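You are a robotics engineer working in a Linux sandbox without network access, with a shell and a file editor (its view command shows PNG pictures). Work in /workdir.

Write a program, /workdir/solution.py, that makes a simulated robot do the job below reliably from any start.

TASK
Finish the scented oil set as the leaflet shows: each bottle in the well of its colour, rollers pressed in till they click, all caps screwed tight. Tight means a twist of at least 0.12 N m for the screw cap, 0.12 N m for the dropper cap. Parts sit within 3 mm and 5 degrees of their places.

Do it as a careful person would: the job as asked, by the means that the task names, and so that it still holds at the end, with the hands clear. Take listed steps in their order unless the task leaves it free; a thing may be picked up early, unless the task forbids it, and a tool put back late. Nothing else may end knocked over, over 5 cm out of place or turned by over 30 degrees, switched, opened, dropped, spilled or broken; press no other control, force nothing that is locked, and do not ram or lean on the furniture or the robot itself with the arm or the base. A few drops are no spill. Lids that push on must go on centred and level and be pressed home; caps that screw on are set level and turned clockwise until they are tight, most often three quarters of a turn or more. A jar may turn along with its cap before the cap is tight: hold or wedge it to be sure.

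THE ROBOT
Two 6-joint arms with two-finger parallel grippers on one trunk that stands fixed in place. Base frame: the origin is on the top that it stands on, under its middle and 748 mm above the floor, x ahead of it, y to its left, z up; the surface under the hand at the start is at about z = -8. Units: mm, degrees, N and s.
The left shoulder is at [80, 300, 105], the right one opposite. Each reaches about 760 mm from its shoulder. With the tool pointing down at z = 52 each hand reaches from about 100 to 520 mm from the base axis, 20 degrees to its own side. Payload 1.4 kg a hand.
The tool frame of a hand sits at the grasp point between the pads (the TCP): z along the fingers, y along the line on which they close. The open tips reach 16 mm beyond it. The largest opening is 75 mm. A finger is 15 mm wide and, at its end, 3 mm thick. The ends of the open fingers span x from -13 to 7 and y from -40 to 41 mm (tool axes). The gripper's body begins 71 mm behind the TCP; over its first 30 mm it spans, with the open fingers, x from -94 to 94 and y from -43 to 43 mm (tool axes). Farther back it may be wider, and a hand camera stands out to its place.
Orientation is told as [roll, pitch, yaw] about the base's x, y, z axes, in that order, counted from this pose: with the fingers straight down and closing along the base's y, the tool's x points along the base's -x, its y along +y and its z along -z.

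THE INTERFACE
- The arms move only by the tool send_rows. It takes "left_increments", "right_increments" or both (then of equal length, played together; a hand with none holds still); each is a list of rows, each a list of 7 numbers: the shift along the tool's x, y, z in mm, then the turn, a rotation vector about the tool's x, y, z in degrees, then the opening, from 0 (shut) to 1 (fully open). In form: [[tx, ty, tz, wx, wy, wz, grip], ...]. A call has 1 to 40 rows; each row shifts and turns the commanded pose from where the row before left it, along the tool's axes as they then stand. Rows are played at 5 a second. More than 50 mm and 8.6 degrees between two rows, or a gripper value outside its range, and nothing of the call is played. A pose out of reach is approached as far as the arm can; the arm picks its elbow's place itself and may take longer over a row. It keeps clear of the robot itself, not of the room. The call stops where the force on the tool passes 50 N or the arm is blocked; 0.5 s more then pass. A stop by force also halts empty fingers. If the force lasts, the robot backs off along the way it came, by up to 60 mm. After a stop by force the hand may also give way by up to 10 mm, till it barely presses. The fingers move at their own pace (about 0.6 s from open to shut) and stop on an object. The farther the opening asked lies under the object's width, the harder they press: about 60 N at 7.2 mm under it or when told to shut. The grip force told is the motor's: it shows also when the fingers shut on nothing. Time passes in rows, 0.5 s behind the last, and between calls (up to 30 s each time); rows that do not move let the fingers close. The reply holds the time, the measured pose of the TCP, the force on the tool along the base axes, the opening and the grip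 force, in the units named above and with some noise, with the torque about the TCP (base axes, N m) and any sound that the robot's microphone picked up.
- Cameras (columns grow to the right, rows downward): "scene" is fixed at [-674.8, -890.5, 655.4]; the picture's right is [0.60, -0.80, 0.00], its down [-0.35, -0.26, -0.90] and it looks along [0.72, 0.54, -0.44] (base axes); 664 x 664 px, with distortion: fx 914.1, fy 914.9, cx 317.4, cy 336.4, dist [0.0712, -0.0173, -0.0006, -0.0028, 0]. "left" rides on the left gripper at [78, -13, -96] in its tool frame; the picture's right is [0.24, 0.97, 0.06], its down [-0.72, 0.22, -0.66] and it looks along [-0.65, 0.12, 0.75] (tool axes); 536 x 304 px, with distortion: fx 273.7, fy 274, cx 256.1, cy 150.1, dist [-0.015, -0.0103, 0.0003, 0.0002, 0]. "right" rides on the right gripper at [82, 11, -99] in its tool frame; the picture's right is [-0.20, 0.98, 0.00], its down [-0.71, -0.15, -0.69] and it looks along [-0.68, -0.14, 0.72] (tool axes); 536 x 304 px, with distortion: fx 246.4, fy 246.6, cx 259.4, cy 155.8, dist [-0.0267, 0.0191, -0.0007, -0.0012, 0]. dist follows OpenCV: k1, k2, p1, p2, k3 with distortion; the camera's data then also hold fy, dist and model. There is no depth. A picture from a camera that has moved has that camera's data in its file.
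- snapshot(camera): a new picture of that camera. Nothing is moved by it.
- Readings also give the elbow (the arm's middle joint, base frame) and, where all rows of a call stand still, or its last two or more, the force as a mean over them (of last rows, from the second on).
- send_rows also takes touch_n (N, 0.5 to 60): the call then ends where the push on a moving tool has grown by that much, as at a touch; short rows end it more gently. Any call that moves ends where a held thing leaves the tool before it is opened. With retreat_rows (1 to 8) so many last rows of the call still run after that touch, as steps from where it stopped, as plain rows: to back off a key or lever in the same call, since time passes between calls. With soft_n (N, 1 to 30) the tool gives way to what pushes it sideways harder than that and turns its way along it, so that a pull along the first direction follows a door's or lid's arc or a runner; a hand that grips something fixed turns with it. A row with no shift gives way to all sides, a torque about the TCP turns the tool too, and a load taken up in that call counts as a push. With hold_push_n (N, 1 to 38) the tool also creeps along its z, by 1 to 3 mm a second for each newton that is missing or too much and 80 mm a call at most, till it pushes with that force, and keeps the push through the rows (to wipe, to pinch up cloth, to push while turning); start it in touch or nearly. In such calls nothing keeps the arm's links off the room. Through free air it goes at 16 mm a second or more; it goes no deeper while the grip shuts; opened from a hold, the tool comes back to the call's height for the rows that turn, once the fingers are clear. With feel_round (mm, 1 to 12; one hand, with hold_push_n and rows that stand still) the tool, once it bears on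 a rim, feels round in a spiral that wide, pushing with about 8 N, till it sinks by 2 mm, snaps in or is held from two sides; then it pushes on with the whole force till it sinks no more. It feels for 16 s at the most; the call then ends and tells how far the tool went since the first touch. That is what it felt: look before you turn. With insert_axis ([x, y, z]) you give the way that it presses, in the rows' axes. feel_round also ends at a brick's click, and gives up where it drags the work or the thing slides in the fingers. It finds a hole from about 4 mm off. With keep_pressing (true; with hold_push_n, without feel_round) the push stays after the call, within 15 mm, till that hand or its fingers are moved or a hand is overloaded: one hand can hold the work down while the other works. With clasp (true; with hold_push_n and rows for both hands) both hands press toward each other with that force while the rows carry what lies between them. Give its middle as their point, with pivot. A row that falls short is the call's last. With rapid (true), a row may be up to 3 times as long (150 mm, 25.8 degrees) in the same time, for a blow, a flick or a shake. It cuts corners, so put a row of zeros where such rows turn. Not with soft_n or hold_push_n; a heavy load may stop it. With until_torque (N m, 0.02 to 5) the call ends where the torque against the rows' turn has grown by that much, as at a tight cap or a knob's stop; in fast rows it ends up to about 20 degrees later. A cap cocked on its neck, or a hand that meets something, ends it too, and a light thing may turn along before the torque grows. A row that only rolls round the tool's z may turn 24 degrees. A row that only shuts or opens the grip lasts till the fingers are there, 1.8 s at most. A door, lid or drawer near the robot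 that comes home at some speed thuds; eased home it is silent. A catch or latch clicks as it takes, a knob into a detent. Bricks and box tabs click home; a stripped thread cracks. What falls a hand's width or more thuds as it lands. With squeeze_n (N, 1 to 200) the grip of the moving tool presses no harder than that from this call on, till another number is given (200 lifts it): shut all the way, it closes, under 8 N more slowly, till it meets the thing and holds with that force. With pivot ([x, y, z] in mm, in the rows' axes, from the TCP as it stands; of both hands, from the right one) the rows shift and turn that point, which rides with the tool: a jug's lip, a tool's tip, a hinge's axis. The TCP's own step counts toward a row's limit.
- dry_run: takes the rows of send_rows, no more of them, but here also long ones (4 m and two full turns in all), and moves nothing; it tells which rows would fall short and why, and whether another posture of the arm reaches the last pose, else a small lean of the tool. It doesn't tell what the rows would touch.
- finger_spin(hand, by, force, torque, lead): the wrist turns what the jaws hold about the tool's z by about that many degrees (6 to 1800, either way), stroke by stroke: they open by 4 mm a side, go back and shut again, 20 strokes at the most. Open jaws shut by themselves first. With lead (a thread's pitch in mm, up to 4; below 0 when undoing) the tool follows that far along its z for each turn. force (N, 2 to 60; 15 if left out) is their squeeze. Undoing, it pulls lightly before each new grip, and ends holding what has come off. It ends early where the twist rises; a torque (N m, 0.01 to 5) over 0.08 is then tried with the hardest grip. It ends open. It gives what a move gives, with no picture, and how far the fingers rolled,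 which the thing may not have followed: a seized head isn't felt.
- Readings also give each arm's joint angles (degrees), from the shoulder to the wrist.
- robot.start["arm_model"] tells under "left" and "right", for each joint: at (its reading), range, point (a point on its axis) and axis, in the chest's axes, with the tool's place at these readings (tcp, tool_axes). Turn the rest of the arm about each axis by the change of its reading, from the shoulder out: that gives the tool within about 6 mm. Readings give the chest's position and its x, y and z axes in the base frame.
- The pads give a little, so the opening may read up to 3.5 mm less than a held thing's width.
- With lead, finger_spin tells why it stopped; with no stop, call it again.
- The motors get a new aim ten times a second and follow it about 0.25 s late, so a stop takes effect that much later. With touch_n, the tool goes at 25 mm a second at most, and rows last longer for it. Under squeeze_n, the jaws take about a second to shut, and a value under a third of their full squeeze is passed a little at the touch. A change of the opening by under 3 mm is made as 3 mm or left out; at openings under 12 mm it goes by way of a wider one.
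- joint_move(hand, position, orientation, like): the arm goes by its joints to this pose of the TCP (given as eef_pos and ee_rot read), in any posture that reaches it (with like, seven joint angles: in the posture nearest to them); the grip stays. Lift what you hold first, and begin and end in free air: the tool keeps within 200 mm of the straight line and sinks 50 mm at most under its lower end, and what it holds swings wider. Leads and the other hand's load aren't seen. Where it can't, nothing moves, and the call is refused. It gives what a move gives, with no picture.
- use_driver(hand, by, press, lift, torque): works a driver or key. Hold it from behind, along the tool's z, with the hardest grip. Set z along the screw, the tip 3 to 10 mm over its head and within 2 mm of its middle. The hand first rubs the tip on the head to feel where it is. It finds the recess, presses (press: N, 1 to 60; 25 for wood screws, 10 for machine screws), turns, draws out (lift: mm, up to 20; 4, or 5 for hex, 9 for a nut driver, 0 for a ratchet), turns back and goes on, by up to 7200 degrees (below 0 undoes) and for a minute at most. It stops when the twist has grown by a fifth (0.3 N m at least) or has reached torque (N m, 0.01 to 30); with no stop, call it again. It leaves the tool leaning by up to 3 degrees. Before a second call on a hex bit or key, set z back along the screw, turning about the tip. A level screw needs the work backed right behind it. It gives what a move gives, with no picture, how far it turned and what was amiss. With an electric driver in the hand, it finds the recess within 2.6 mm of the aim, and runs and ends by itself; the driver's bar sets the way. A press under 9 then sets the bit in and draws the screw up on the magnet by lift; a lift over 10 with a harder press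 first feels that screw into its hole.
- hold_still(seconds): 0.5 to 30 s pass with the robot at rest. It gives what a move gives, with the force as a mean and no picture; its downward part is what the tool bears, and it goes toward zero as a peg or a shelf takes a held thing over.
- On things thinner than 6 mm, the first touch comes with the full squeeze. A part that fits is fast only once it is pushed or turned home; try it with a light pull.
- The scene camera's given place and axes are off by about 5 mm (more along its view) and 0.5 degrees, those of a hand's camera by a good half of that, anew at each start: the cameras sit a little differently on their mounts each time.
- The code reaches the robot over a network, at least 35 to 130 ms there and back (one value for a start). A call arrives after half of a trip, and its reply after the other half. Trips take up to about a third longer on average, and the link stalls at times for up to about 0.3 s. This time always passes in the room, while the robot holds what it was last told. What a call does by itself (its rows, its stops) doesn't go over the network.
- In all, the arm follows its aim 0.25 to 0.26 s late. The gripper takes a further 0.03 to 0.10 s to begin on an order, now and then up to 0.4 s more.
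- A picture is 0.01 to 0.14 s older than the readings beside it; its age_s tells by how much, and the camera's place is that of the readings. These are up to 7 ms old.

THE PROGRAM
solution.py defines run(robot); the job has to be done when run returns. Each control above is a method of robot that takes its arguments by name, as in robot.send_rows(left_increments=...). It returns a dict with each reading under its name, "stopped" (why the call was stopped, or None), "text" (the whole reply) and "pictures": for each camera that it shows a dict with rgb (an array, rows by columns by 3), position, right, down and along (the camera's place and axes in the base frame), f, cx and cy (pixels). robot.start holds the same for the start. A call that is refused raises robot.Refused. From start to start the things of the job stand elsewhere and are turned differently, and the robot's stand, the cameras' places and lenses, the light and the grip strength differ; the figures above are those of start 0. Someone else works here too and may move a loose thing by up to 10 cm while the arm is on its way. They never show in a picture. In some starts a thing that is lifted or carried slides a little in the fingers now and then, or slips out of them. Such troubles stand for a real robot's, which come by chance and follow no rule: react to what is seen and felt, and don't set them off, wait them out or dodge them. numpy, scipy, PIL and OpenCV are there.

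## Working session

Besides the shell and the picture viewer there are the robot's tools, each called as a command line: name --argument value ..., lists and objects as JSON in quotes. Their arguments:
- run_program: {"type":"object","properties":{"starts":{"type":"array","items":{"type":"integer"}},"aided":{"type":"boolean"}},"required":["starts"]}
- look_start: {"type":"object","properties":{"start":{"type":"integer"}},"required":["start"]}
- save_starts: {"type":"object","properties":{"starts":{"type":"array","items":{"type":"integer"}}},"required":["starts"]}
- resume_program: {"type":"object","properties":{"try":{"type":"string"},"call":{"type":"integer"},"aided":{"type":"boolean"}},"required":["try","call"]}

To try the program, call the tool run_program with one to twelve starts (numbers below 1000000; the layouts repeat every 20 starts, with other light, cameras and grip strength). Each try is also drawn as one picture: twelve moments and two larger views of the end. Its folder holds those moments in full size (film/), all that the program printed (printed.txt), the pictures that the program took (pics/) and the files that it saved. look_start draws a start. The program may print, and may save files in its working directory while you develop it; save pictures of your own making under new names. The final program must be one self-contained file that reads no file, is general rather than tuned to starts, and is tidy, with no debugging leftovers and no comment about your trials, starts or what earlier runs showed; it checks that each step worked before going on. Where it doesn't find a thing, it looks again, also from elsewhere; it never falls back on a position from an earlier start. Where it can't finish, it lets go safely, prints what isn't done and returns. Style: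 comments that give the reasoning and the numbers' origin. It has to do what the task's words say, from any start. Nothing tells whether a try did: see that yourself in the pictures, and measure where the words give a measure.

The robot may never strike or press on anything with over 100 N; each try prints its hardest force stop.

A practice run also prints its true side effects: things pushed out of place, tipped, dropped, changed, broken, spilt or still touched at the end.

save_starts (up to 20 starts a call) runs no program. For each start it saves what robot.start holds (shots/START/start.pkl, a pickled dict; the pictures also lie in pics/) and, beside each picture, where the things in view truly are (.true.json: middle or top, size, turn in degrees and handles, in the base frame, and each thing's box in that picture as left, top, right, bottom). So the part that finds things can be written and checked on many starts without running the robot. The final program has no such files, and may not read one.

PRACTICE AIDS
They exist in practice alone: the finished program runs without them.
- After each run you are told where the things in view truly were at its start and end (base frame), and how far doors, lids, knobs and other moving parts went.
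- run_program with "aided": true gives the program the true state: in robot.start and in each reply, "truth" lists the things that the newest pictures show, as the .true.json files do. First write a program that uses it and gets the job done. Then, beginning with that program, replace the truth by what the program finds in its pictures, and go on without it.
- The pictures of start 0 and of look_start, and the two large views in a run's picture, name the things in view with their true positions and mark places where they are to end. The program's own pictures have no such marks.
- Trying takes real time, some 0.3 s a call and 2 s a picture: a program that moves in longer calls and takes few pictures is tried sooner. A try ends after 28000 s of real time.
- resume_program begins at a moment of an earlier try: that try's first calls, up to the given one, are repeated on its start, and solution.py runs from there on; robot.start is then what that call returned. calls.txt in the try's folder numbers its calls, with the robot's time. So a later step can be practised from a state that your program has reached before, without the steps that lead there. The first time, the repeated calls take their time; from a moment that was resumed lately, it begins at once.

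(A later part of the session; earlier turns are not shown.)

```bash
cd /workdir && ls && wc -l src/*.py && cat src/a_head.py src/b_arm.py
```

```text
build
build.sh
cache
dev
pics
runs
shots
solution.py
src
start0
tmp
    93 src/a_head.py
   204 src/b_arm.py
   226 src/c_shapes.py
   439 src/d_world.py
   246 src/e_find.py
   247 src/f_rig.py
   209 src/g_survey.py
   125 src/h_plan.py
   188 src/i_skill.py
   113 src/j_fasten.py
   155 src/k_job.py
  2245 total
"""Finish the scented oil set: bottles into their wells, rollers in, caps and dropper on."""
import collections
import contextlib
import functools
import itertools

import cv2
import numpy as np
from scipy import ndimage
from scipy.sparse.csgraph import dijkstra
from scipy.spatial import ConvexHull, KDTree
from scipy.spatial.transform import Rotation

# ----------------------------------------------------------------------------------------
# Geometry. Units are mm, degrees and N. Poses are 4 x 4 matrices, single or stacked.
# ----------------------------------------------------------------------------------------
X, Y, Z = np.eye(3)
RAD = np.pi / 180
inv = np.linalg.inv


def norm(v):
    return np.sqrt(np.einsum("...i,...i", v, v))


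def unit(v):
    return v / np.maximum(norm(v), 1e-9)[..., None]


def shift(x=0.0, y=0.0, z=0.0):
    step = np.stack(np.broadcast_arrays(x, y, z), -1)
    pose = np.tile(np.eye(4), step.shape[:-1] + (1, 1))
    pose[..., :3, 3] = step
    return pose


def turn(axis, angle):
    """A turn about the axis "x", "y" or "z"."""
    i, j = {"x": (1, 2), "y": (2, 0), "z": (0, 1)}[axis]
    angle = np.asarray(angle, float) * RAD
    pose = np.tile(np.eye(4), angle.shape + (1, 1))
    pose[..., i, i] = pose[..., j, j] = np.cos(angle)
    pose[..., j, i] = np.sin(angle)
    pose[..., i, j] = -np.sin(angle)
    return pose


def nudge(six):
    """The pose given by a shift and a rotation vector."""
    six = np.asarray(six, float)
    pose = shift(six[..., 0], six[..., 1], six[..., 2])
    pose[..., :3, :3] = Rotation.from_rotvec(six[..., 3:] * RAD).as_matrix()
    return pose


def as_six(pose):
    rotation = Rotation.from_matrix(pose[..., :3, :3]).as_rotvec() / RAD
    return np.concatenate([pose[..., :3, 3], rotation], -1)


def apply(pose, points):
    """One point (3) or many (n x 3), carried by each of the poses."""
    points = np.asarray(points, float)
    if points.ndim == 1:
        return pose[..., :3, :3] @ points + pose[..., :3, 3]
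    return points @ np.swapaxes(pose[..., :3, :3], -1, -2) + pose[..., None, :3, 3]


def heading(v):
    return np.arctan2(v[..., 1], v[..., 0]) / RAD


def angle_between(a, b):
    return np.arccos(np.clip(np.sum(unit(a) * unit(b), -1), -1, 1)) / RAD


def grid(*axes):
    """All combinations of the axes' values, as one flat array for each axis."""
    return [a.ravel() for a in np.meshgrid(*axes, indexing="ij")]


class Setback(Exception):
    """A step didn't work out. It can be tried again after a new look."""


class NoWay(Setback):
    """An arm can't get somewhere; it hasn't moved."""


def log(*a): pass  # DEV
def checkpoint(*a): pass  # DEV


# ----------------------------------------------------------------------------------------
# The arms. Link lengths are those of robot.start["arm_model"]; both arms are described
# with the right arm's signs for the six joints that move.
# ----------------------------------------------------------------------------------------
SIDE = {"left": 1, "right": -1}
OTHER = {"left": "right", "right": "left"}
UPPER_ARM, FOREARM, WRIST_DROP, WRIST_TO_TCP = 264.0, (245.0, 60.0), 74.0, (-44.0, 0.0, -166.3)
JOINT_LOW = np.array([-145, -60, 20, -86.8, 8, -116.5])  # less the folded and stretched ends
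JOINT_HIGH = np.array([145, 115, 165, 86.8, 172, 116.5])
DOWN = turn("y", 180)  # the tool's axes at roll = pitch = yaw = 0
STIFFNESS = np.array([80, 80, 80, 10, 10, 10]) * RAD  # N m a degree, measured by pressing
FRICTION = np.array([0.17, 0.52, 0.47, 0.34, 0.32, 0.34])  # degrees that a joint trails its aim


def shoulder(hand):
    return np.array([60.0, 300.0 * SIDE[hand], 105.0])


def links(hand, q):
    """The frames of turret, upper arm, forearm, wrist, hand and tool."""
    q = np.moveaxis(np.asarray(q, float), -1, 0)
    steps = [shift(*shoulder(hand)) @ turn("z", q[0]),
             shift(20) @ turn("y", q[1]),
             shift(z=UPPER_ARM) @ turn("y", q[2] - 90),
             shift(FOREARM[0], 0, FOREARM[1]) @ turn("y", q[3] - 90),
             shift(z=-WRIST_DROP) @ turn("x", 90 - q[4]),
             turn("z", -q[5]) @ shift(*WRIST_TO_TCP) @ DOWN]
    return list(itertools.accumulate(steps, np.matmul))


def joints_for(hand, tool):
    """The joint angles that give a tool pose, elbow up; NaN where it is too far."""
    axes = tool[..., :3, :3] @ DOWN[:3, :3]
    wrist = tool[..., :3, 3] - axes @ WRIST_TO_TCP - shoulder(hand)
    swing = heading(wrist)
    axes = turn("z", -swing)[..., :3, :3] @ axes
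    pitch = np.arctan2(axes[..., 0, 2], axes[..., 2, 2])
    lean = np.arcsin(np.clip(axes[..., 1, 2], -1, 1))
    roll = np.arctan2(-axes[..., 1, 0], axes[..., 1, 1])
    out = norm(wrist[..., :2]) - 20 + WRIST_DROP * np.sin(pitch)
    up = wrist[..., 2] + WRIST_DROP * np.cos(pitch)
    forearm = np.hypot(*FOREARM)
    cosine = (out ** 2 + up ** 2 - UPPER_ARM ** 2 - forearm ** 2) / (2 * UPPER_ARM * forearm)
    bend = np.arccos(np.where(np.abs(cosine) < 1, cosine, np.nan))
    lift = np.arctan2(out, up) - np.arctan2(forearm * np.sin(bend), UPPER_ARM + forearm * cosine)
    elbow = bend + np.arctan2(FOREARM[1], FOREARM[0])
    angles = [swing * RAD, lift, elbow, pitch - lift - elbow + np.pi, lean + np.pi / 2, roll]
    return np.stack(angles, -1) / RAD


def joint_room(q):
    """Degrees left to the nearest joint limit."""
    return np.nan_to_num(np.minimum(q - JOINT_LOW, JOINT_HIGH - q).min(-1), nan=-99.0)


def joint_axes(frames):
    """A point on each joint's axis, and the axis."""
    along = (Z, Y, Y, Y, -X, Z)
    axes = np.stack([f[..., :3, :3] @ a for f, a in zip(frames, along)], -2)
    return np.stack([f[..., :3, 3] for f in frames[:5] + frames[4:5]], -2), axes


def levers(hand, q, point):
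    """How a point on the tool moves, in mm for each radian of each joint (6 x 3)."""
    frames = links(hand, q)
    origins, axes = joint_axes(frames)
    return np.cross(axes, apply(frames[-1], point)[..., None, :] - origins)


def weight_torques(hand, q):
    """Roughly what the arm's weight puts on each joint, in N m. Only the pattern counts:
    how far a joint yields to it is estimated from the pictures."""
    frames = links(hand, q)
    origins, axes = joint_axes(frames)
    torques = np.zeros(np.shape(q))
    masses = [(1.47, (0, 0, 132)), (0.98, (122, 0, 54)), (0.47, (55, 0, -60)),
              (0.4, (0, 0, -37)), (0.7, (-44, 0, -86))]
    for link, (kg, centre) in enumerate(masses, 1):
        arm = (apply(frames[link], centre)[..., None, :] - origins) / 1000
        torques[..., :link + 1] += np.sum(axes * np.cross(arm, -9.81 * kg * Z), -1)[..., :link + 1]
    return torques


def read_tool(reply, hand):
    tool = shift(*reply[f"{hand}_eef_pos"])
    tool[:3, :3] = Rotation.from_euler("xyz", reply[f"{hand}_ee_rot"], degrees=True).as_matrix()
    return tool @ DOWN


Posture = collections.namedtuple("Posture", "q way width")


class Slipped(Setback):
    """What a hand held has left it."""


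class Arm:
    """Drives one arm by its joint angles, as the motors read them.

    Each joint sticks until its aim is some tenths of a degree away, which makes several
    millimetres at the fingers. So the aim is kept ahead of each joint: by its friction in
    the direction in which it is to go, and by a droop. Both are learnt from the readings.
    """

    def __init__(self, robot, hand, listener):
        self.robot, self.hand, self.listener = robot, hand, listener
        self.take_reading(robot.start)
        self.aim, self.aim_known = self.q.copy(), False
        self.opening = self.width
        self.way = np.zeros(6)  # +1 or -1: how each joint moved last
        self.droop, self.friction = np.zeros(6), FRICTION.copy()
        self.lead_cov = np.diag([0.3 ** 2] * 6 + [0.04 ** 2] * 6)
        self.sounds = ""
        self.report()

    def report(self):
        self.listener(self.hand, Posture(self.q, self.way, self.width))

    def take_reading(self, reply):
        self.reply = reply
        self.q = joints_for(self.hand, read_tool(reply, self.hand))
        self.width = reply[f"{self.hand}_grip_width"]
        self.force = np.array(reply[f"{self.hand}_force"])
        self.moment = np.array(reply[f"{self.hand}_moment"])

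    def note(self, reply):
        before = self.q
        self.take_reading(reply)
        self.way = np.where(np.abs(self.q - before) > 0.12, np.sign(self.q - before), self.way)
        self.report()
        self.sounds += str(reply.get("heard", ""))

    def jump(self, q):
        """Set the aim outright, in free air. Rows only add to it, so this is how it becomes known."""
        tool = links(self.hand, q)[-1] @ DOWN
        angles = Rotation.from_matrix(tool[:3, :3]).as_euler("xyz", degrees=True)
        self.note(self.robot.joint_move(
            hand=self.hand, position=tool[:3, 3].tolist(), orientation=angles.tolist(),
            like=self.reply[f"{self.hand}_joint angles"]))
        self.aim, self.aim_known = np.array(q, float), True
        self.lead_cov[:6, :6] += 0.3 ** 2 * np.eye(6)

    def lose_aim(self):
        """The robot has moved the aim by itself. The droop makes up for that till the next jump."""
        self.aim, self.aim_known = self.q + self.droop, False
        self.lead_cov[:6, :6] += 0.5 ** 2 * np.eye(6)

    def send(self, aims, **options):
        """Play aims for the joints as rows, cut up to stay under 50 mm and 8.6 degrees."""
        path = [self.aim]
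        for aim in np.clip(aims, JOINT_LOW - [0, 20, 4, 0, 4, 0], JOINT_HIGH):
            begin = path[-1]
            tools = links(self.hand, np.linspace(begin, aim, 9))[-1]
            steps = as_six(inv(tools[:-1]) @ tools[1:])
            count = int(8 * max(norm(steps[:, :3]).max() / 42, norm(steps[:, 3:]).max() / 7.8)) + 1
            path += list(np.linspace(begin, aim, count + 1)[1:])
        tools = links(self.hand, np.array(path))[-1]
        rows = [[*step, min(self.opening / 75, 1.0)]
                for step in as_six(inv(tools[:-1]) @ tools[1:]).tolist()]
        for first in range(0, len(rows), 40):
            chunk = rows[first:first + 40]
            self.note(self.robot.send_rows(**{f"{self.hand}_increments": chunk}, **options))
            self.aim = path[first + len(chunk)]
            reason = self.reply["stopped"] or next((key for key in self.reply if "out of reach" in key), None)
            if reason:
                log("STOP", [l for l in self.reply["text"].splitlines() if "reach" in l or "stop" in l])  # DEV
                self.lose_aim()
                raise (Slipped if "left the tool" in reason else Setback)(f"the {self.hand} arm was stopped: {reason}")

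    def lead_for(self, force, point, q=None):
        """The lead that makes a point of the tool press with a force."""
        return levers(self.hand, self.q if q is None else q, point) @ force / 1000 / STIFFNESS

    def follow(self, path, push=0.0, contact=np.zeros(6), **options):
        """Go through a list of joint angles. The aim of a joint that is to stay goes to the
        middle of its dead band. `push` is a further lead, to press on something. `contact` is
        the lag that a touch may cause, which isn't learnt as droop; with None, nothing is."""
        start, last, way, aims = self.q, self.q, np.zeros(6), []
        for q in path:
            going = np.abs(q - last) > 0.015
            way = np.where(going, np.sign(q - last), way)
            last = np.where(going, q, last)
            aims.append(q + self.droop + way * self.friction)
        self.send(np.add(aims, push), **options)
        gone = self.q - start
        self.lead_cov[:6, :6] += (0.035 ** 2 + 0.2 ** 2 * min(np.abs(gone).max() / 20, 2)) * np.eye(6)
        if contact is not None:
            way = np.where((way == 0) & (np.abs(gone) > 0.2), np.sign(gone), way)
            self.learn_leads(way, 0.1 ** 2 * np.eye(6) + np.outer(contact, contact) + np.diag(100 * (way == 0)))

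    def learn_leads(self, way, noise):
        """A Kalman filter's update, from how far the joints have stayed behind their aims."""
        slopes = np.hstack([np.eye(6), np.diag(way)])
        gain = self.lead_cov @ slopes.T @ inv(slopes @ self.lead_cov @ slopes.T + noise)
        change = gain @ (self.aim - self.q - self.droop - way * self.friction)
        self.droop = np.clip(self.droop + change[:6], -2, 2)
        self.friction = np.clip(self.friction + change[6:], 0.3 * FRICTION, 1.5 * FRICTION)
        self.lead_cov -= gain @ slopes @ self.lead_cov

    def grip(self, opening, **options):
        self.opening = float(opening)
        self.send([self.aim], **options)
```

```bash
cd /workdir && cat src/c_shapes.py src/f_rig.py
```

```text
# ----------------------------------------------------------------------------------------
# Shapes, measured in close pictures. The set comes in sizes some percent apart, all parts
# alike: these are the dimensions at scale 1, and the scale is estimated at each start.
# ----------------------------------------------------------------------------------------
class Solid:
    """A convex body, given by its corners."""

    def __init__(self, corners):
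        self.corners = np.asarray(corners, float)
        self.planes = np.unique(ConvexHull(self.corners).equations.round(5), axis=0)
        self.centre = (self.corners.min(0) + self.corners.max(0)) / 2
        self.radius = norm(self.corners - self.centre).max()

    def gap(self, points):
        """Distance from the body; it errs on the short side near edges."""
        return (points @ self.planes[:, :3].T + self.planes[:, 3]).max(-1)

    def passage(self, eye, points, margin):
        """Where the line from each point (0) to the eye (1) enters the body, grown by the
        margin, and where it leaves by each face."""
        height = points @ self.planes[:, :3].T + self.planes[:, 3] - margin
        climb = (eye - points) @ self.planes[:, :3].T + 1e-9
        crossing = -height / climb
        return np.where(climb < 0, crossing, 0).max(-1), np.where(climb > 0, crossing, 1)

    def hides(self, eye, points, margin):
        enters, leaves = self.passage(eye, points, margin)
        return enters < leaves.min(-1)


def box(xs, ys, zs):
    return Solid(list(itertools.product(xs, ys, zs)))


def circle(radius, z, count=16, x=0.0, y=0.0):
    a = np.linspace(0, 2 * np.pi, count + 1)
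    return np.stack([x + radius * np.cos(a), y + radius * np.sin(a), np.full_like(a, z)], 1)


def rectangle(half_x, half_y, z, x=0.0, y=0.0):
    signs = np.array([[1, 1, 0], [-1, 1, 0], [-1, -1, 0], [1, -1, 0], [1, 1, 0]])
    return signs * [half_x, half_y, 0] + [x, y, z]


def turned(*profile):
    """A round body from (radius, z) pairs."""
    return Solid(np.vstack([circle(radius, z) for radius, z in profile]))


class Shape:
    """What a thing fills (solids) and how it looks (edges, and spots of known colour)."""

    def __init__(self, *solids, step=1.5):
        self.solids, self.step = list(solids), step
        self.creases = np.zeros((0, 6))  # point and direction
        self.flanks = np.zeros((0, 4))  # radius, z and their slopes along a round body
        self.spots = {}

    def line(self, corners):
        corners = np.asarray(corners, float)
        for a, b in zip(corners, corners[1:]):
            self.creases = np.vstack([self.creases, self.samples(a, b)])

    def rim(self, radius, z, x=0.0, y=0.0):
        points = circle(radius, z, int(6.28 * radius / self.step) + 4, x, y)[1:]
        along = np.cross(Z, points - [x, y, z]) / radius
        self.creases = np.vstack([self.creases, np.hstack([points, along])])

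    def lathe(self, *profile):
        self.solids.append(turned(*profile))
        for a, b in zip(np.array(profile, float), np.array(profile[1:], float)):
            self.flanks = np.vstack([self.flanks, self.samples(a, b)])

    def samples(self, a, b):
        count = int(norm(b - a) / self.step + 0.777)
        share = (np.arange(count)[:, None] + 0.5) / max(count, 1)
        return np.hstack([a + share * (b - a), np.tile(unit(b - a), (count, 1))])

    def edges(self, eye):
        """Points and directions of the creases and of the outline as seen from the eye (or
        from each of several), and which of them exist."""
        radius, z, widening, rise = np.tile(self.flanks, (2, 1)).T
        eye = eye[..., None, :]
        cosine = (radius + (eye[..., 2] - z) * widening / rise) / (norm(eye[..., :2]) + 1e-6)
        around = np.arccos(np.clip(cosine, -1, 1)) * np.repeat([1, -1], len(self.flanks))
        c, s = np.cos(heading(eye) * RAD + around), np.sin(heading(eye) * RAD + around)
        outline = np.broadcast_arrays(radius * c, radius * s, z, widening * c, widening * s, rise)
        creases = np.broadcast_to(self.creases, eye.shape[:-2] + self.creases.shape)
        return (np.concatenate([creases, np.stack(outline, -1)], -2),
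                np.concatenate([np.ones(creases.shape[:-1], bool), np.abs(cosine) < 0.95], -1))

    def hides(self, eye, points, margin):
        return np.any([solid.hides(eye, points, margin) for solid in self.solids], 0)

    def bounds(self):
        return Solid(np.vstack([solid.corners for solid in self.solids]))


D = dict(floor=6, wz=0, lz=0.72, rh=25.53, rx=36.52, ry=124.86, wx=8.59, wp=60, ws=12.58, wb=16.64, lx=-23.35, lhx=9.01, lhy=25.01,
         hx=18.23, hy0=92, hy1=-55.09, hy2=-94.65, hh=15.71, ht=57.74, ho=70, hp=47.97, hr=4.89, hto=-74.8, htr=3.76, htx=17.84,
         b_half=12, b_sh=54.81, b_nz=57.86, b_top=68, b_lh=10.05, b_l0=7.78, b_l1=52.03,
         m_half=16, m_sh=58.09, m_nz=61.85, m_top=72, m_lh=14.22, m_l0=10.66, m_l1=55.27, nr=7.03, bore=4.9, nrim=6.75, bev=0.54,
         p_r=4.61, p_l=8, p_e=4.3, p_c=-7.2, h_e=5.7, h_t=9.3, h_r=7.37, h_l=7.73, ball=5, balltop=12.8, c_r=11.41, c_l=30, c_e=10.61, c_in=8.54,
         d_r=12.26, d_l=17.72, d_in=8.5, d_top=46.08, d_b=7.17, d_n=5.12, d_tip=-50.11, d_pr=2.63,
         fx=5.85, fz=15.7, fx0=-3.9, ft0=2.7, ft1=7.62, fz1=-11.99, ft2=22.28, fsx=-54.43, fsy=2.24, fy0=-0.44)
COLOURS = ("lavender", "rose", "mint", "marigold")


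def rack_shape(D):
    wells = [(k * D["wp"], half) for k, half in zip((1.5, 0.5, -0.5, -1.5), (D["ws"],) * 3 + (D["wb"],))]
    across, height = (-D["rx"], D["rx"]), (0, D["rh"])
    shape = Shape(box(across, (-D["ry"], D["ry"]), (0, D["floor"])), step=5)
    shape.solids += [box((-13, 13), (-150, 150), (0, 3)), box((-6, 6), (-145, 145), (0, 6))]  # brackets, screws
    ends = [D["ry"], *(y + side * half for y, half in wells for side in (1, -1)), -D["ry"]]
    shape.solids += [box(across, ys, height) for ys in zip(ends[::2], ends[1::2])]
    outline = rectangle(D["rx"], D["ry"], D["rh"])
    shape.line(outline)
    for corner in outline[:4]:
        shape.line([corner, corner * [1, 1, 0]])
    for y, half in wells:
        shape.solids += [box((side * D["rx"], D["wx"] + side * half), (y - 30, y + 30), height) for side in (1, -1)]
        shape.line(rectangle(half, half, D["rh"] + D["wz"], D["wx"], y))
        shape.line(rectangle(D["lhx"], D["lhy"], D["rh"] + D["lz"], D["lx"], y))
    return shape


def holder_shape(D):
    shape = Shape(box((-D["hx"], D["hx"]), (D["hy2"], D["hy0"]), (0, D["hh"])),
                  box((-D["htx"], D["htx"]), (D["hy2"], D["hy1"]), (0, D["ht"])), step=4)
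    for x in (-1, 1):
        shape.line([(x * D["hx"], D["hy0"], 0), (x * D["hx"], D["hy0"], D["hh"]), (x * D["hx"], D["hy1"], D["hh"])])
        shape.line([(x * D["htx"], D["hy1"], D["hh"]), (x * D["htx"], D["hy1"], D["ht"]),
                    (x * D["htx"], D["hy2"], D["ht"]), (x * D["htx"], D["hy2"], 0)])
    for x, y, z in ((D["hx"], D["hy0"], D["hh"]), (D["htx"], D["hy1"], D["ht"]), (D["htx"], D["hy2"], D["ht"])):
        shape.line([(-x, y, z), (x, y, z)])
    for k in range(3):
        shape.rim(D["hr"], D["hh"], y=D["ho"] - k * D["hp"])
    shape.rim(D["htr"], D["ht"], y=D["hto"])
    shape.spots["warm"] = np.stack(grid([-11, 11], np.arange(-50, 90, 12), [D["hh"]]), 1)
    return shape


def bottle_shape(D, colour):
    k = "m_" if colour == "marigold" else "b_"
    half, shoulders, neck, top, label, low, high = (D[k + n] for n in ("half", "sh", "nz", "top", "lh", "l0", "l1"))
    shape = Shape(Solid(np.vstack([rectangle(half, half, 0), rectangle(half, half, shoulders),
                                   circle(D["nr"], neck)])), step=2.5)
    shape.lathe((D["nr"], neck), (D["nr"], top))
    shape.rim(D["nrim"], top)
    corner = half - D["bev"]
    faces = turn("z", [0, 90, 180, 270])
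    for face in faces:
        shape.line(apply(face, [(corner, corner, 3), (corner, corner, shoulders), (corner, -corner, shoulders)]))
        shape.line(apply(face, [(half, label, low), (half, label, high), (half, -label, high),
                                (half, -label, low), (half, label, low)]))
    shape.spots[colour] = apply(faces, np.stack(grid([half], [2.5 - label, label - 2.5], [16, 28, 34, 39]), 1)).reshape(-1, 3)
    shape.spots["dark"] = np.vstack([circle(half - 2.5, neck - 1, 8), circle(D["nr"], top - 4, 8)])
    return shape


def roller_shape(D):
    shape = Shape(step=1.2)
    shape.lathe((D["p_e"], -D["p_l"]), (D["p_r"], D["p_c"]), (D["p_r"], 0))
    shape.lathe((D["h_r"], 0), (D["h_r"], D["h_l"]), (D["h_e"], D["h_t"]))
    shape.lathe((D["ball"], D["h_t"]), (0.62 * D["ball"], D["balltop"] - 0.9), (0.5, D["balltop"]))
    for radius, z in ((D["p_e"], -D["p_l"]), (D["p_r"], -0.1), (D["h_r"], 0), (D["h_r"], D["h_l"]), (D["ball"], D["h_t"])):
        shape.rim(radius, z)
    shape.spots["white"] = np.vstack([circle(D["h_r"], 2, 10), circle(D["h_r"], 5.5, 10), circle(D["p_r"], -5, 10)])
    return shape


def cap_shape(D):
    shape = Shape()
    shape.lathe((D["c_r"], 0), (D["c_r"], D["c_l"]))
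    for radius, z in ((D["c_r"], 0), (D["c_in"], 0), (D["c_e"], D["c_l"])):
        shape.rim(radius, z)
    shape.spots["warm"] = np.vstack([circle(D["c_r"], z, 10) for z in (4, 15, 26)] + [circle(5, D["c_l"], 8)])
    shape.spots["dark"] = circle(4, 0, 8)
    return shape


def dropper_shape(D):
    shape = Shape(step=2)
    shape.lathe((D["d_r"], 0), (D["d_r"], D["d_l"]))
    shape.lathe((D["d_n"], D["d_l"]), *[(D["d_b"] * np.cos(a), D["d_top"] - D["d_b"] * (1 - np.sin(a))) for a in (0, 0.5, 1, 1.5)])
    shape.lathe((1.5, D["d_tip"]), (D["d_pr"], D["d_tip"] + 9), (D["d_pr"], 0))
    for radius, z in ((D["d_r"], 0), (D["d_r"] - 0.3, D["d_l"])):
        shape.rim(radius, z)
    shape.spots["black"] = np.vstack([circle(D["d_r"], z, 10) for z in (4, 15)] + [circle(D["d_b"], z, 8) for z in (30, 38)])
    return shape


def finger_shape(D, side):
    """A finger in the tool's axes, with its pad at y = 0."""
    mirror = [1, side, 1]
    back = np.array([(D["fx"], D["ft0"], D["fz"]), (D["fx"], D["ft1"], D["fz1"]), (D["fx"], D["ft2"], -47)])
    slope = np.array([(D["fx0"], D["fy0"], D["fz"]), (D["fsx"], D["fsy"], -38)])
    knee = slope[0] + (slope[1] - slope[0]) * (D["fz"] - D["fz1"]) / (D["fz"] + 38)
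    waist = [back[1], (D["fx"], 0, D["fz1"]), knee, knee + [0, 4, 0]]
    tip = [back[0], (D["fx"], D["fy0"], D["fz"]), slope[0], (D["fx0"], D["ft0"], D["fz"])]
    root = [back[2], (D["fx"], 2, -47), (-52, 2, -47), (-52, 21, -47), slope[1]]
    shape = Shape(Solid(np.array(tip + waist) * mirror), Solid(np.array(waist + root) * mirror),
                  box((-92, D["fx"]), (2 * side, 22 * side), (-62, -46)), step=1.5)
    shape.line(back * mirror)
    shape.line(slope * mirror)
    shape.step = 0.7
    shape.line(np.array([tip[0], tip[3], tip[2]]) * mirror)
    return shape


def all_shapes(D):
    return {"rack": rack_shape(D), "holder": holder_shape(D), "roller": roller_shape(D),
            "cap": cap_shape(D), "dropper": dropper_shape(D),
            "finger+": finger_shape(D, 1), "finger-": finger_shape(D, -1),
            "palm": Shape(box((-92, 16), (-66, 66), (-84, -58)), box((-76, -12), (-32, 32), (-200, -84))),
            **{colour: bottle_shape(D, colour) for colour in COLOURS}}


SHAPES = all_shapes(D)
MIDDLE = {"rack": 0, "holder": 0, "roller": 4.5, "cap": 15, "dropper": 10, **dict.fromkeys(COLOURS, 30)}
ROBOT_BASE = [(Shape(turned((56, 0), (56, 60)), turned((42, 60), (42, 90)), Solid(np.vstack([rectangle(24, 22, 90), rectangle(24, 22, 600, -220)]))), np.eye(4))]
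ROBOT_BASE += [(Shape(box((-44, 44), (-114, 114), (0, 15)), box((-37, 45), (-42, 42), (20, 110))),
                shift(*shoulder(hand)[:2])) for hand in SIDE]


# ----------------------------------------------------------------------------------------
# Moving the arms among the things. For this an arm is a cloud of balls (x, y, z, radius).
# ----------------------------------------------------------------------------------------
def row_of_balls(a, b, radius, pitch):
    count = int(norm(np.subtract(b, a)) / pitch) + 2
    return np.linspace([*a, radius], [*b, radius], count)


# A finger with its pad at y = 0, in rows: z, half its thickness, and where its slanted edge is.
FINGER_BALLS = np.vstack([row_of_balls((7.3 - half, half, z), (edge + half, half, z), half, 3 + 1.5 * half)
                          for z, half, edge in ((14, 1.5, -3.5), (9.5, 1.8, -7.5), (4, 2.2, -12.5),
                                                (-3, 2.7, -19), (-11, 3.3, -26), (-20, 5, -35),
                                                (-30, 7, -46), (-41, 10, -62), (-55, 12, -95))])
PALM_BALLS = np.vstack([np.stack(grid([-80, -60, -40, -20, 2], [-42, -21, 0, 21, 42], [-72], [17]), 1),
                        row_of_balls((-44, 0, -105), (-44, 0, -185), 39, 30), [(-76, 0, -98, 25)]])
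LINK_BALLS = [np.array([(10, 0, 0, 65)]), row_of_balls((0, 0, 50), (0, 0, UPPER_ARM), 52, 45),
              row_of_balls((20, 0, 55), (*FOREARM[:1], 0, FOREARM[1]), 46, 45),
              np.array([(0, 0, 0, 54), (45, 0, -25, 44), (55, 0, -WRIST_DROP, 49)])]
JOINT_SETS = np.array(list(itertools.product((0, 1), repeat=6)))
SCATTER = 0.1  # degrees by which a joint that moves misses its mark
SOFT = {"soft_n": 30}  # near things the tool gives way; it also keeps to its rows better so
ROOM = 18  # mm to keep from things on the way, as the arm cuts corners


def mirrored(hand, q):
    """A posture of the right arm, for either arm."""
    return np.array(q, float) if hand == "right" else np.multiply(q, [-1, 1, 1, 1, -1, -1]) + [0, 0, 0, 0, 180.0, 0]


def carried(pose, balls):
    centres = apply(pose, balls[:, :3])
    return np.concatenate([centres, np.broadcast_to(balls[:, 3:], centres.shape[:-1] + (1,))], -1)


def gap_to_bodies(balls, bodies, most=40.0):
    """For each cloud of balls, its least distance from the bodies, up to a limit."""
    gaps = np.full(balls.shape[:-1], float(most))
    centres, radii = balls[..., :3], balls[..., 3]
    low, high = (centres - radii[..., None]).min((0, 1)), (centres + radii[..., None]).max((0, 1))
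    for shape, pose in bodies:
        corners = apply(pose, shape.bounds.corners)
        if np.any(corners.min(0) > high + most) or np.any(corners.max(0) < low - most):
            continue
        outside = np.maximum(corners.min(0) - centres, centres - corners.max(0)).max(-1)
        near = outside - radii < gaps
        own = apply(inv(pose), centres[near])
        gap = np.min([solid.gap(own) for solid in shape.solids], 0) * norm(pose[:3, 0])
        gaps[near] = np.minimum(gaps[near], gap - radii[near])
    return gaps.min(-1)


def room_at(points, bodies, most=40.0):
    return gap_to_bodies(np.insert(points, 3, 0, axis=-1).reshape(-1, 1, 4), bodies, most).reshape(points.shape[:-1])


def gap_between(balls, others):
    a, b = balls[..., :3], np.swapaxes(others[..., :3], -1, -2)
    apart = np.sqrt(np.sum(a * a, -1, keepdims=True) + np.sum(b * b, -2, keepdims=True) - 2 * a @ b)
    return (apart - balls[..., None, 3] - others[..., None, :, 3]).min((-1, -2))


class Rig:
    """Both arms with their cameras, and what is known of the room."""

    def __init__(self, robot):
        self.robot, self.world = robot, World(robot.start)
        self.arms = {hand: Arm(robot, hand, self.world.set_posture) for hand in SIDE}
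        self.random = np.random.default_rng(0)  # so that a second try differs from the first
        self.trails = {hand: [] for hand in SIDE}  # the postures by which each arm came

    def look(self, hand):
        view = View(hand, self.robot.snapshot(camera=hand)["pictures"][hand], dict(self.world.postures))
        self.world.enter(view)
        return view

    def catch_up(self):
        """Return to the present after going over older pictures."""
        for arm in self.arms.values():
            arm.report()

    def heard(self, sound):
        return any(sound in arm.sounds for arm in self.arms.values())

    def forget_sounds(self):
        for arm in self.arms.values():
            arm.sounds = ""

    def load(self, hand):
        return next((thing for thing in self.world.known() if thing.carrier == hand), None)

    def hand_balls(self, hand, width):
        """The gripper and its camera, in the tool's axes."""
        camera = apply(self.world.mount(hand), -13 * Z)
        finger = FINGER_BALLS + [0, width / 2, 0, 0]
        return np.vstack([finger, finger * [1, -1, 1, 1], PALM_BALLS, [(*camera, 28)],
                          row_of_balls((0, 0, -125), camera, 13, 25)])

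    def arm_balls(self, hand, q, width, load=None):
        """The balls of the arm's near links, and of all beyond the elbow."""
        frames, held = self.world.frames(hand, q), [self.hand_balls(hand, width)]
        for solid in load.shape.solids if load else []:
            ends = apply(self.world.sized(self.world.own_pose(load)), np.outer(np.sort(solid.corners[:, 2])[[0, -1]], Z))
            held.append(row_of_balls(*ends, norm(solid.corners[:, :2]).max(), 8))
        clouds = [carried(frame, balls) for frame, balls in zip(frames[:4] + frames[5:], LINK_BALLS + [np.vstack(held)])]
        return np.concatenate(clouds[:2], -2), clouds[2], np.concatenate(clouds[3:], -2)

    def clearance(self, hand, q, width=None, without=(), load=None, table=0.0):
        """For each posture, how far the arm stays from the table, the things and the robot."""
        if len(q) > 100:  # in batches, for memory's sake
            return np.concatenate([self.clearance(hand, half, width, without, load, table) for half in np.array_split(q, 2)])
        other = self.arms[OTHER[hand]]
        near, forearm, far = self.arm_balls(hand, q, self.arms[hand].width if width is None else width, load)
        outer = np.concatenate([forearm, far], -2)
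        theirs = np.vstack(self.arm_balls(other.hand, other.q, other.width, self.load(other.hand)))
        theirs, own = theirs[(theirs[:, 3] > 8) | (np.arange(len(theirs)) % 3 == 0)], np.concatenate([near, outer], -2)
        own = own[:, (own[0, :, 3] > 20) | (np.arange(own.shape[1]) % 3 == 0)]
        loads = [thing for thing in self.world.known() if thing.carrier]
        # Ahead, whatever ends the free table may be a jar, and those are up to 160 mm tall.
        unexplored = np.max([on_map(self.world.table, outer[..., :3]) + 20, outer[..., 2] - 160, 450 - outer[..., 0]], 0)
        return np.min([gap_to_bodies(outer, self.world.bodies([*without, *loads])),
                       (np.minimum(outer[..., 2] - table, unexplored) - outer[..., 3]).min(-1),
                       gap_between(far, near) + 10, gap_between(own, theirs) - 10], 0)

    def route(self, hand, goal, room=ROOM):
        """The shortest free way to a posture: straight, or by higher or earlier postures."""
        ends = np.array([self.arms[hand].q, goal])
        end_gaps = self.clearance(hand, ends, load=self.load(hand))

        def is_free(q):
            # Where an end of the way is close to something, the way may be so near that end.
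            needed = (end_gaps - 3 + 0.5 * norm(q[:, None] - ends)).min(1)
            return self.clearance(hand, q, load=self.load(hand)) >= np.minimum(room, needed)

        @functools.cache
        def leg_is_free(a, b):
            return is_free(np.linspace(stops[a], stops[b], int(lengths[a, b] / 2.5))).all()

        between = np.linspace(*ends, 5)
        raised = joints_for(hand, shift(z=[30, 70, 130])[:, None] @ links(hand, between)[-1]).reshape(-1, 6)
        high = [(swing, *fold, *wrist, q[5]) for q in between[::2] for swing in (q[0], q[0] / 3)
                for fold in ((-15, 105), (5, 85)) for wrist in (q[3:5], (60, 90))]
        stops = np.clip(np.vstack([raised[np.isfinite(raised).all(1)], high, *self.trails[hand][-8:]]), JOINT_LOW, JOINT_HIGH)
        stops = np.vstack([ends, stops[is_free(stops)]])
        lengths = norm(stops[:, None] - stops) + 10
        while True:
            before, way = dijkstra(lengths, indices=0, return_predecessors=True)[1], [1]
            if before[1] < 0 and room == ROOM:
                return self.route(hand, goal, ROOM / 2.5)
            if before[1] < 0:
                raise NoWay(f"no free way for the {hand} arm")
            while way[0]:
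                way.insert(0, before[way[0]])
            blocked = next((leg for leg in zip(way, way[1:]) if not leg_is_free(*leg)), None)
            if not blocked:
                return list(stops[way[1:]])
            lengths[blocked] = np.inf

    def go(self, hand, q):
        arm = self.arms[hand]
        if not arm.aim_known:
            arm.jump(np.clip(arm.q, JOINT_LOW, JOINT_HIGH))
        way = self.route(hand, q)
        self.trails[hand] += way
        arm.follow(way + [q])

    def park(self, hand):
        q = mirrored(hand, [-40, -25, 110, 70, 90, 0])
        if norm(q - self.arms[hand].q) > 5:
            self.go(hand, q)

    def park_both(self):
        with contextlib.suppress(NoWay):  # the right arm may be in its way
            self.park("left")
        self.park("right")
        self.park("left")

    def leaned(self, hand, tool):
        """The posture for a tool pose. Where the wrist can't bend that far, the tool leans outward."""
        q = self.world.joints(hand, tool)
        for _ in range(6):
            over = np.nan_to_num(np.maximum(q[..., 3] - JOINT_HIGH[3] + 0.5, 0))
            hinge = shift(*np.moveaxis(tool[..., :3, 3], -1, 0)) @ turn("z", q[..., 0])
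            tool = hinge @ turn("y", -0.55 * over) @ inv(hinge) @ tool
            q = self.world.joints(hand, tool)
        return q

    def nearest_posture(self, hand, tool):
        q = self.leaned(hand, tool)
        if np.min(joint_room(q)) < -3:
            raise NoWay(f"out of the {hand} arm's reach")
        return q

    def slide(self, hand, tool, step=8.0, **options):
        """Take the tool straight to a pose, by so many millimetres or degrees a row."""
        start = self.world.tool(hand)
        way = as_six(inv(start) @ tool)
        shares = np.linspace(0, 1, int(norm(way) / step) + 2)[1:]
        path = self.nearest_posture(hand, start @ nudge(np.outer(shares, way)))
        self.arms[hand].follow(list(path), **SOFT, **options)

    def miss(self, hand, tool, point):
        """How far a point of the tool is from where this pose has it, and the turn that is left."""
        now = self.world.tool(hand)
        return np.append(apply(tool, point) - apply(now, point), as_six(tool @ inv(now))[3:])

    def steer(self, hand, tool, tolerance, point, **options):
        """One step to a pose. Each joint that moves adds scatter, so only those worth it are
        moved. The tolerance is for x, y and z of a point of the tool, and the turns about these."""
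        arm, error = self.arms[hand], self.miss(hand, tool, point) / tolerance
        effect = np.hstack([levers(hand, arm.q, point) * RAD, joint_axes(links(hand, arm.q))[1]]) / tolerance
        effects = effect.T * JOINT_SETS[1:, None]
        steps = np.linalg.pinv(effects, 1e-3) @ error
        left = norm((effects @ steps[..., None])[..., 0] - error) ** 2 + SCATTER ** 2 * np.sum(effects ** 2, (1, 2))
        left += 1e3 * (joint_room(arm.q + steps) < min(0.5, joint_room(arm.q) - 0.01))
        arm.follow([arm.q + steps[left.argmin()]], **SOFT, **options)

    def settle(self, hand, tool, tolerance, point, tries=8):
        """Steer till the tool is within the tolerance. Returns whether it was so at once."""
        for steps in range(tries):
            if norm(self.miss(hand, tool, point) / tolerance) < 1:
                break
            self.steer(hand, tool, tolerance, point)
        log("  settle", steps, self.miss(hand, tool, point))  # DEV
        return steps == 0

    def viewpoints(self, hand, target, distances, slants):
        """Postures that show a point a little above the middle of the picture, beyond the
        fingers, and the camera's places. `slants` are angles of the sight from the vertical."""
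        around, slant, roll, distance = grid(np.arange(0, 360, 20), slants, np.arange(0, 360, 30), distances)
        cameras = (shift(*target) @ turn("z", around) @ turn("x", 180 + slant) @ turn("z", roll)
                   @ shift(z=-distance) @ turn("x", -15))
        q = self.world.joints(hand, cameras @ inv(self.world.mount(hand)))
        good = joint_room(q) > 3
        return q[good], cameras[good, :3, 3]

    def go_to_best(self, hand, q, merits, headroom=0.0, room=ROOM):
        """Go to the best of the postures that is free. Returns whether there was one."""
        ranked = q[np.argsort(-merits)[:np.isfinite(merits).sum()]]
        for first in range(0, min(len(ranked), 900), 30):
            batch = ranked[first:first + 30]
            for posture in batch[self.clearance(hand, batch, table=headroom) > room][:1]:
                with contextlib.suppress(NoWay):
                    self.go(hand, posture)
                    return True
        return False
```

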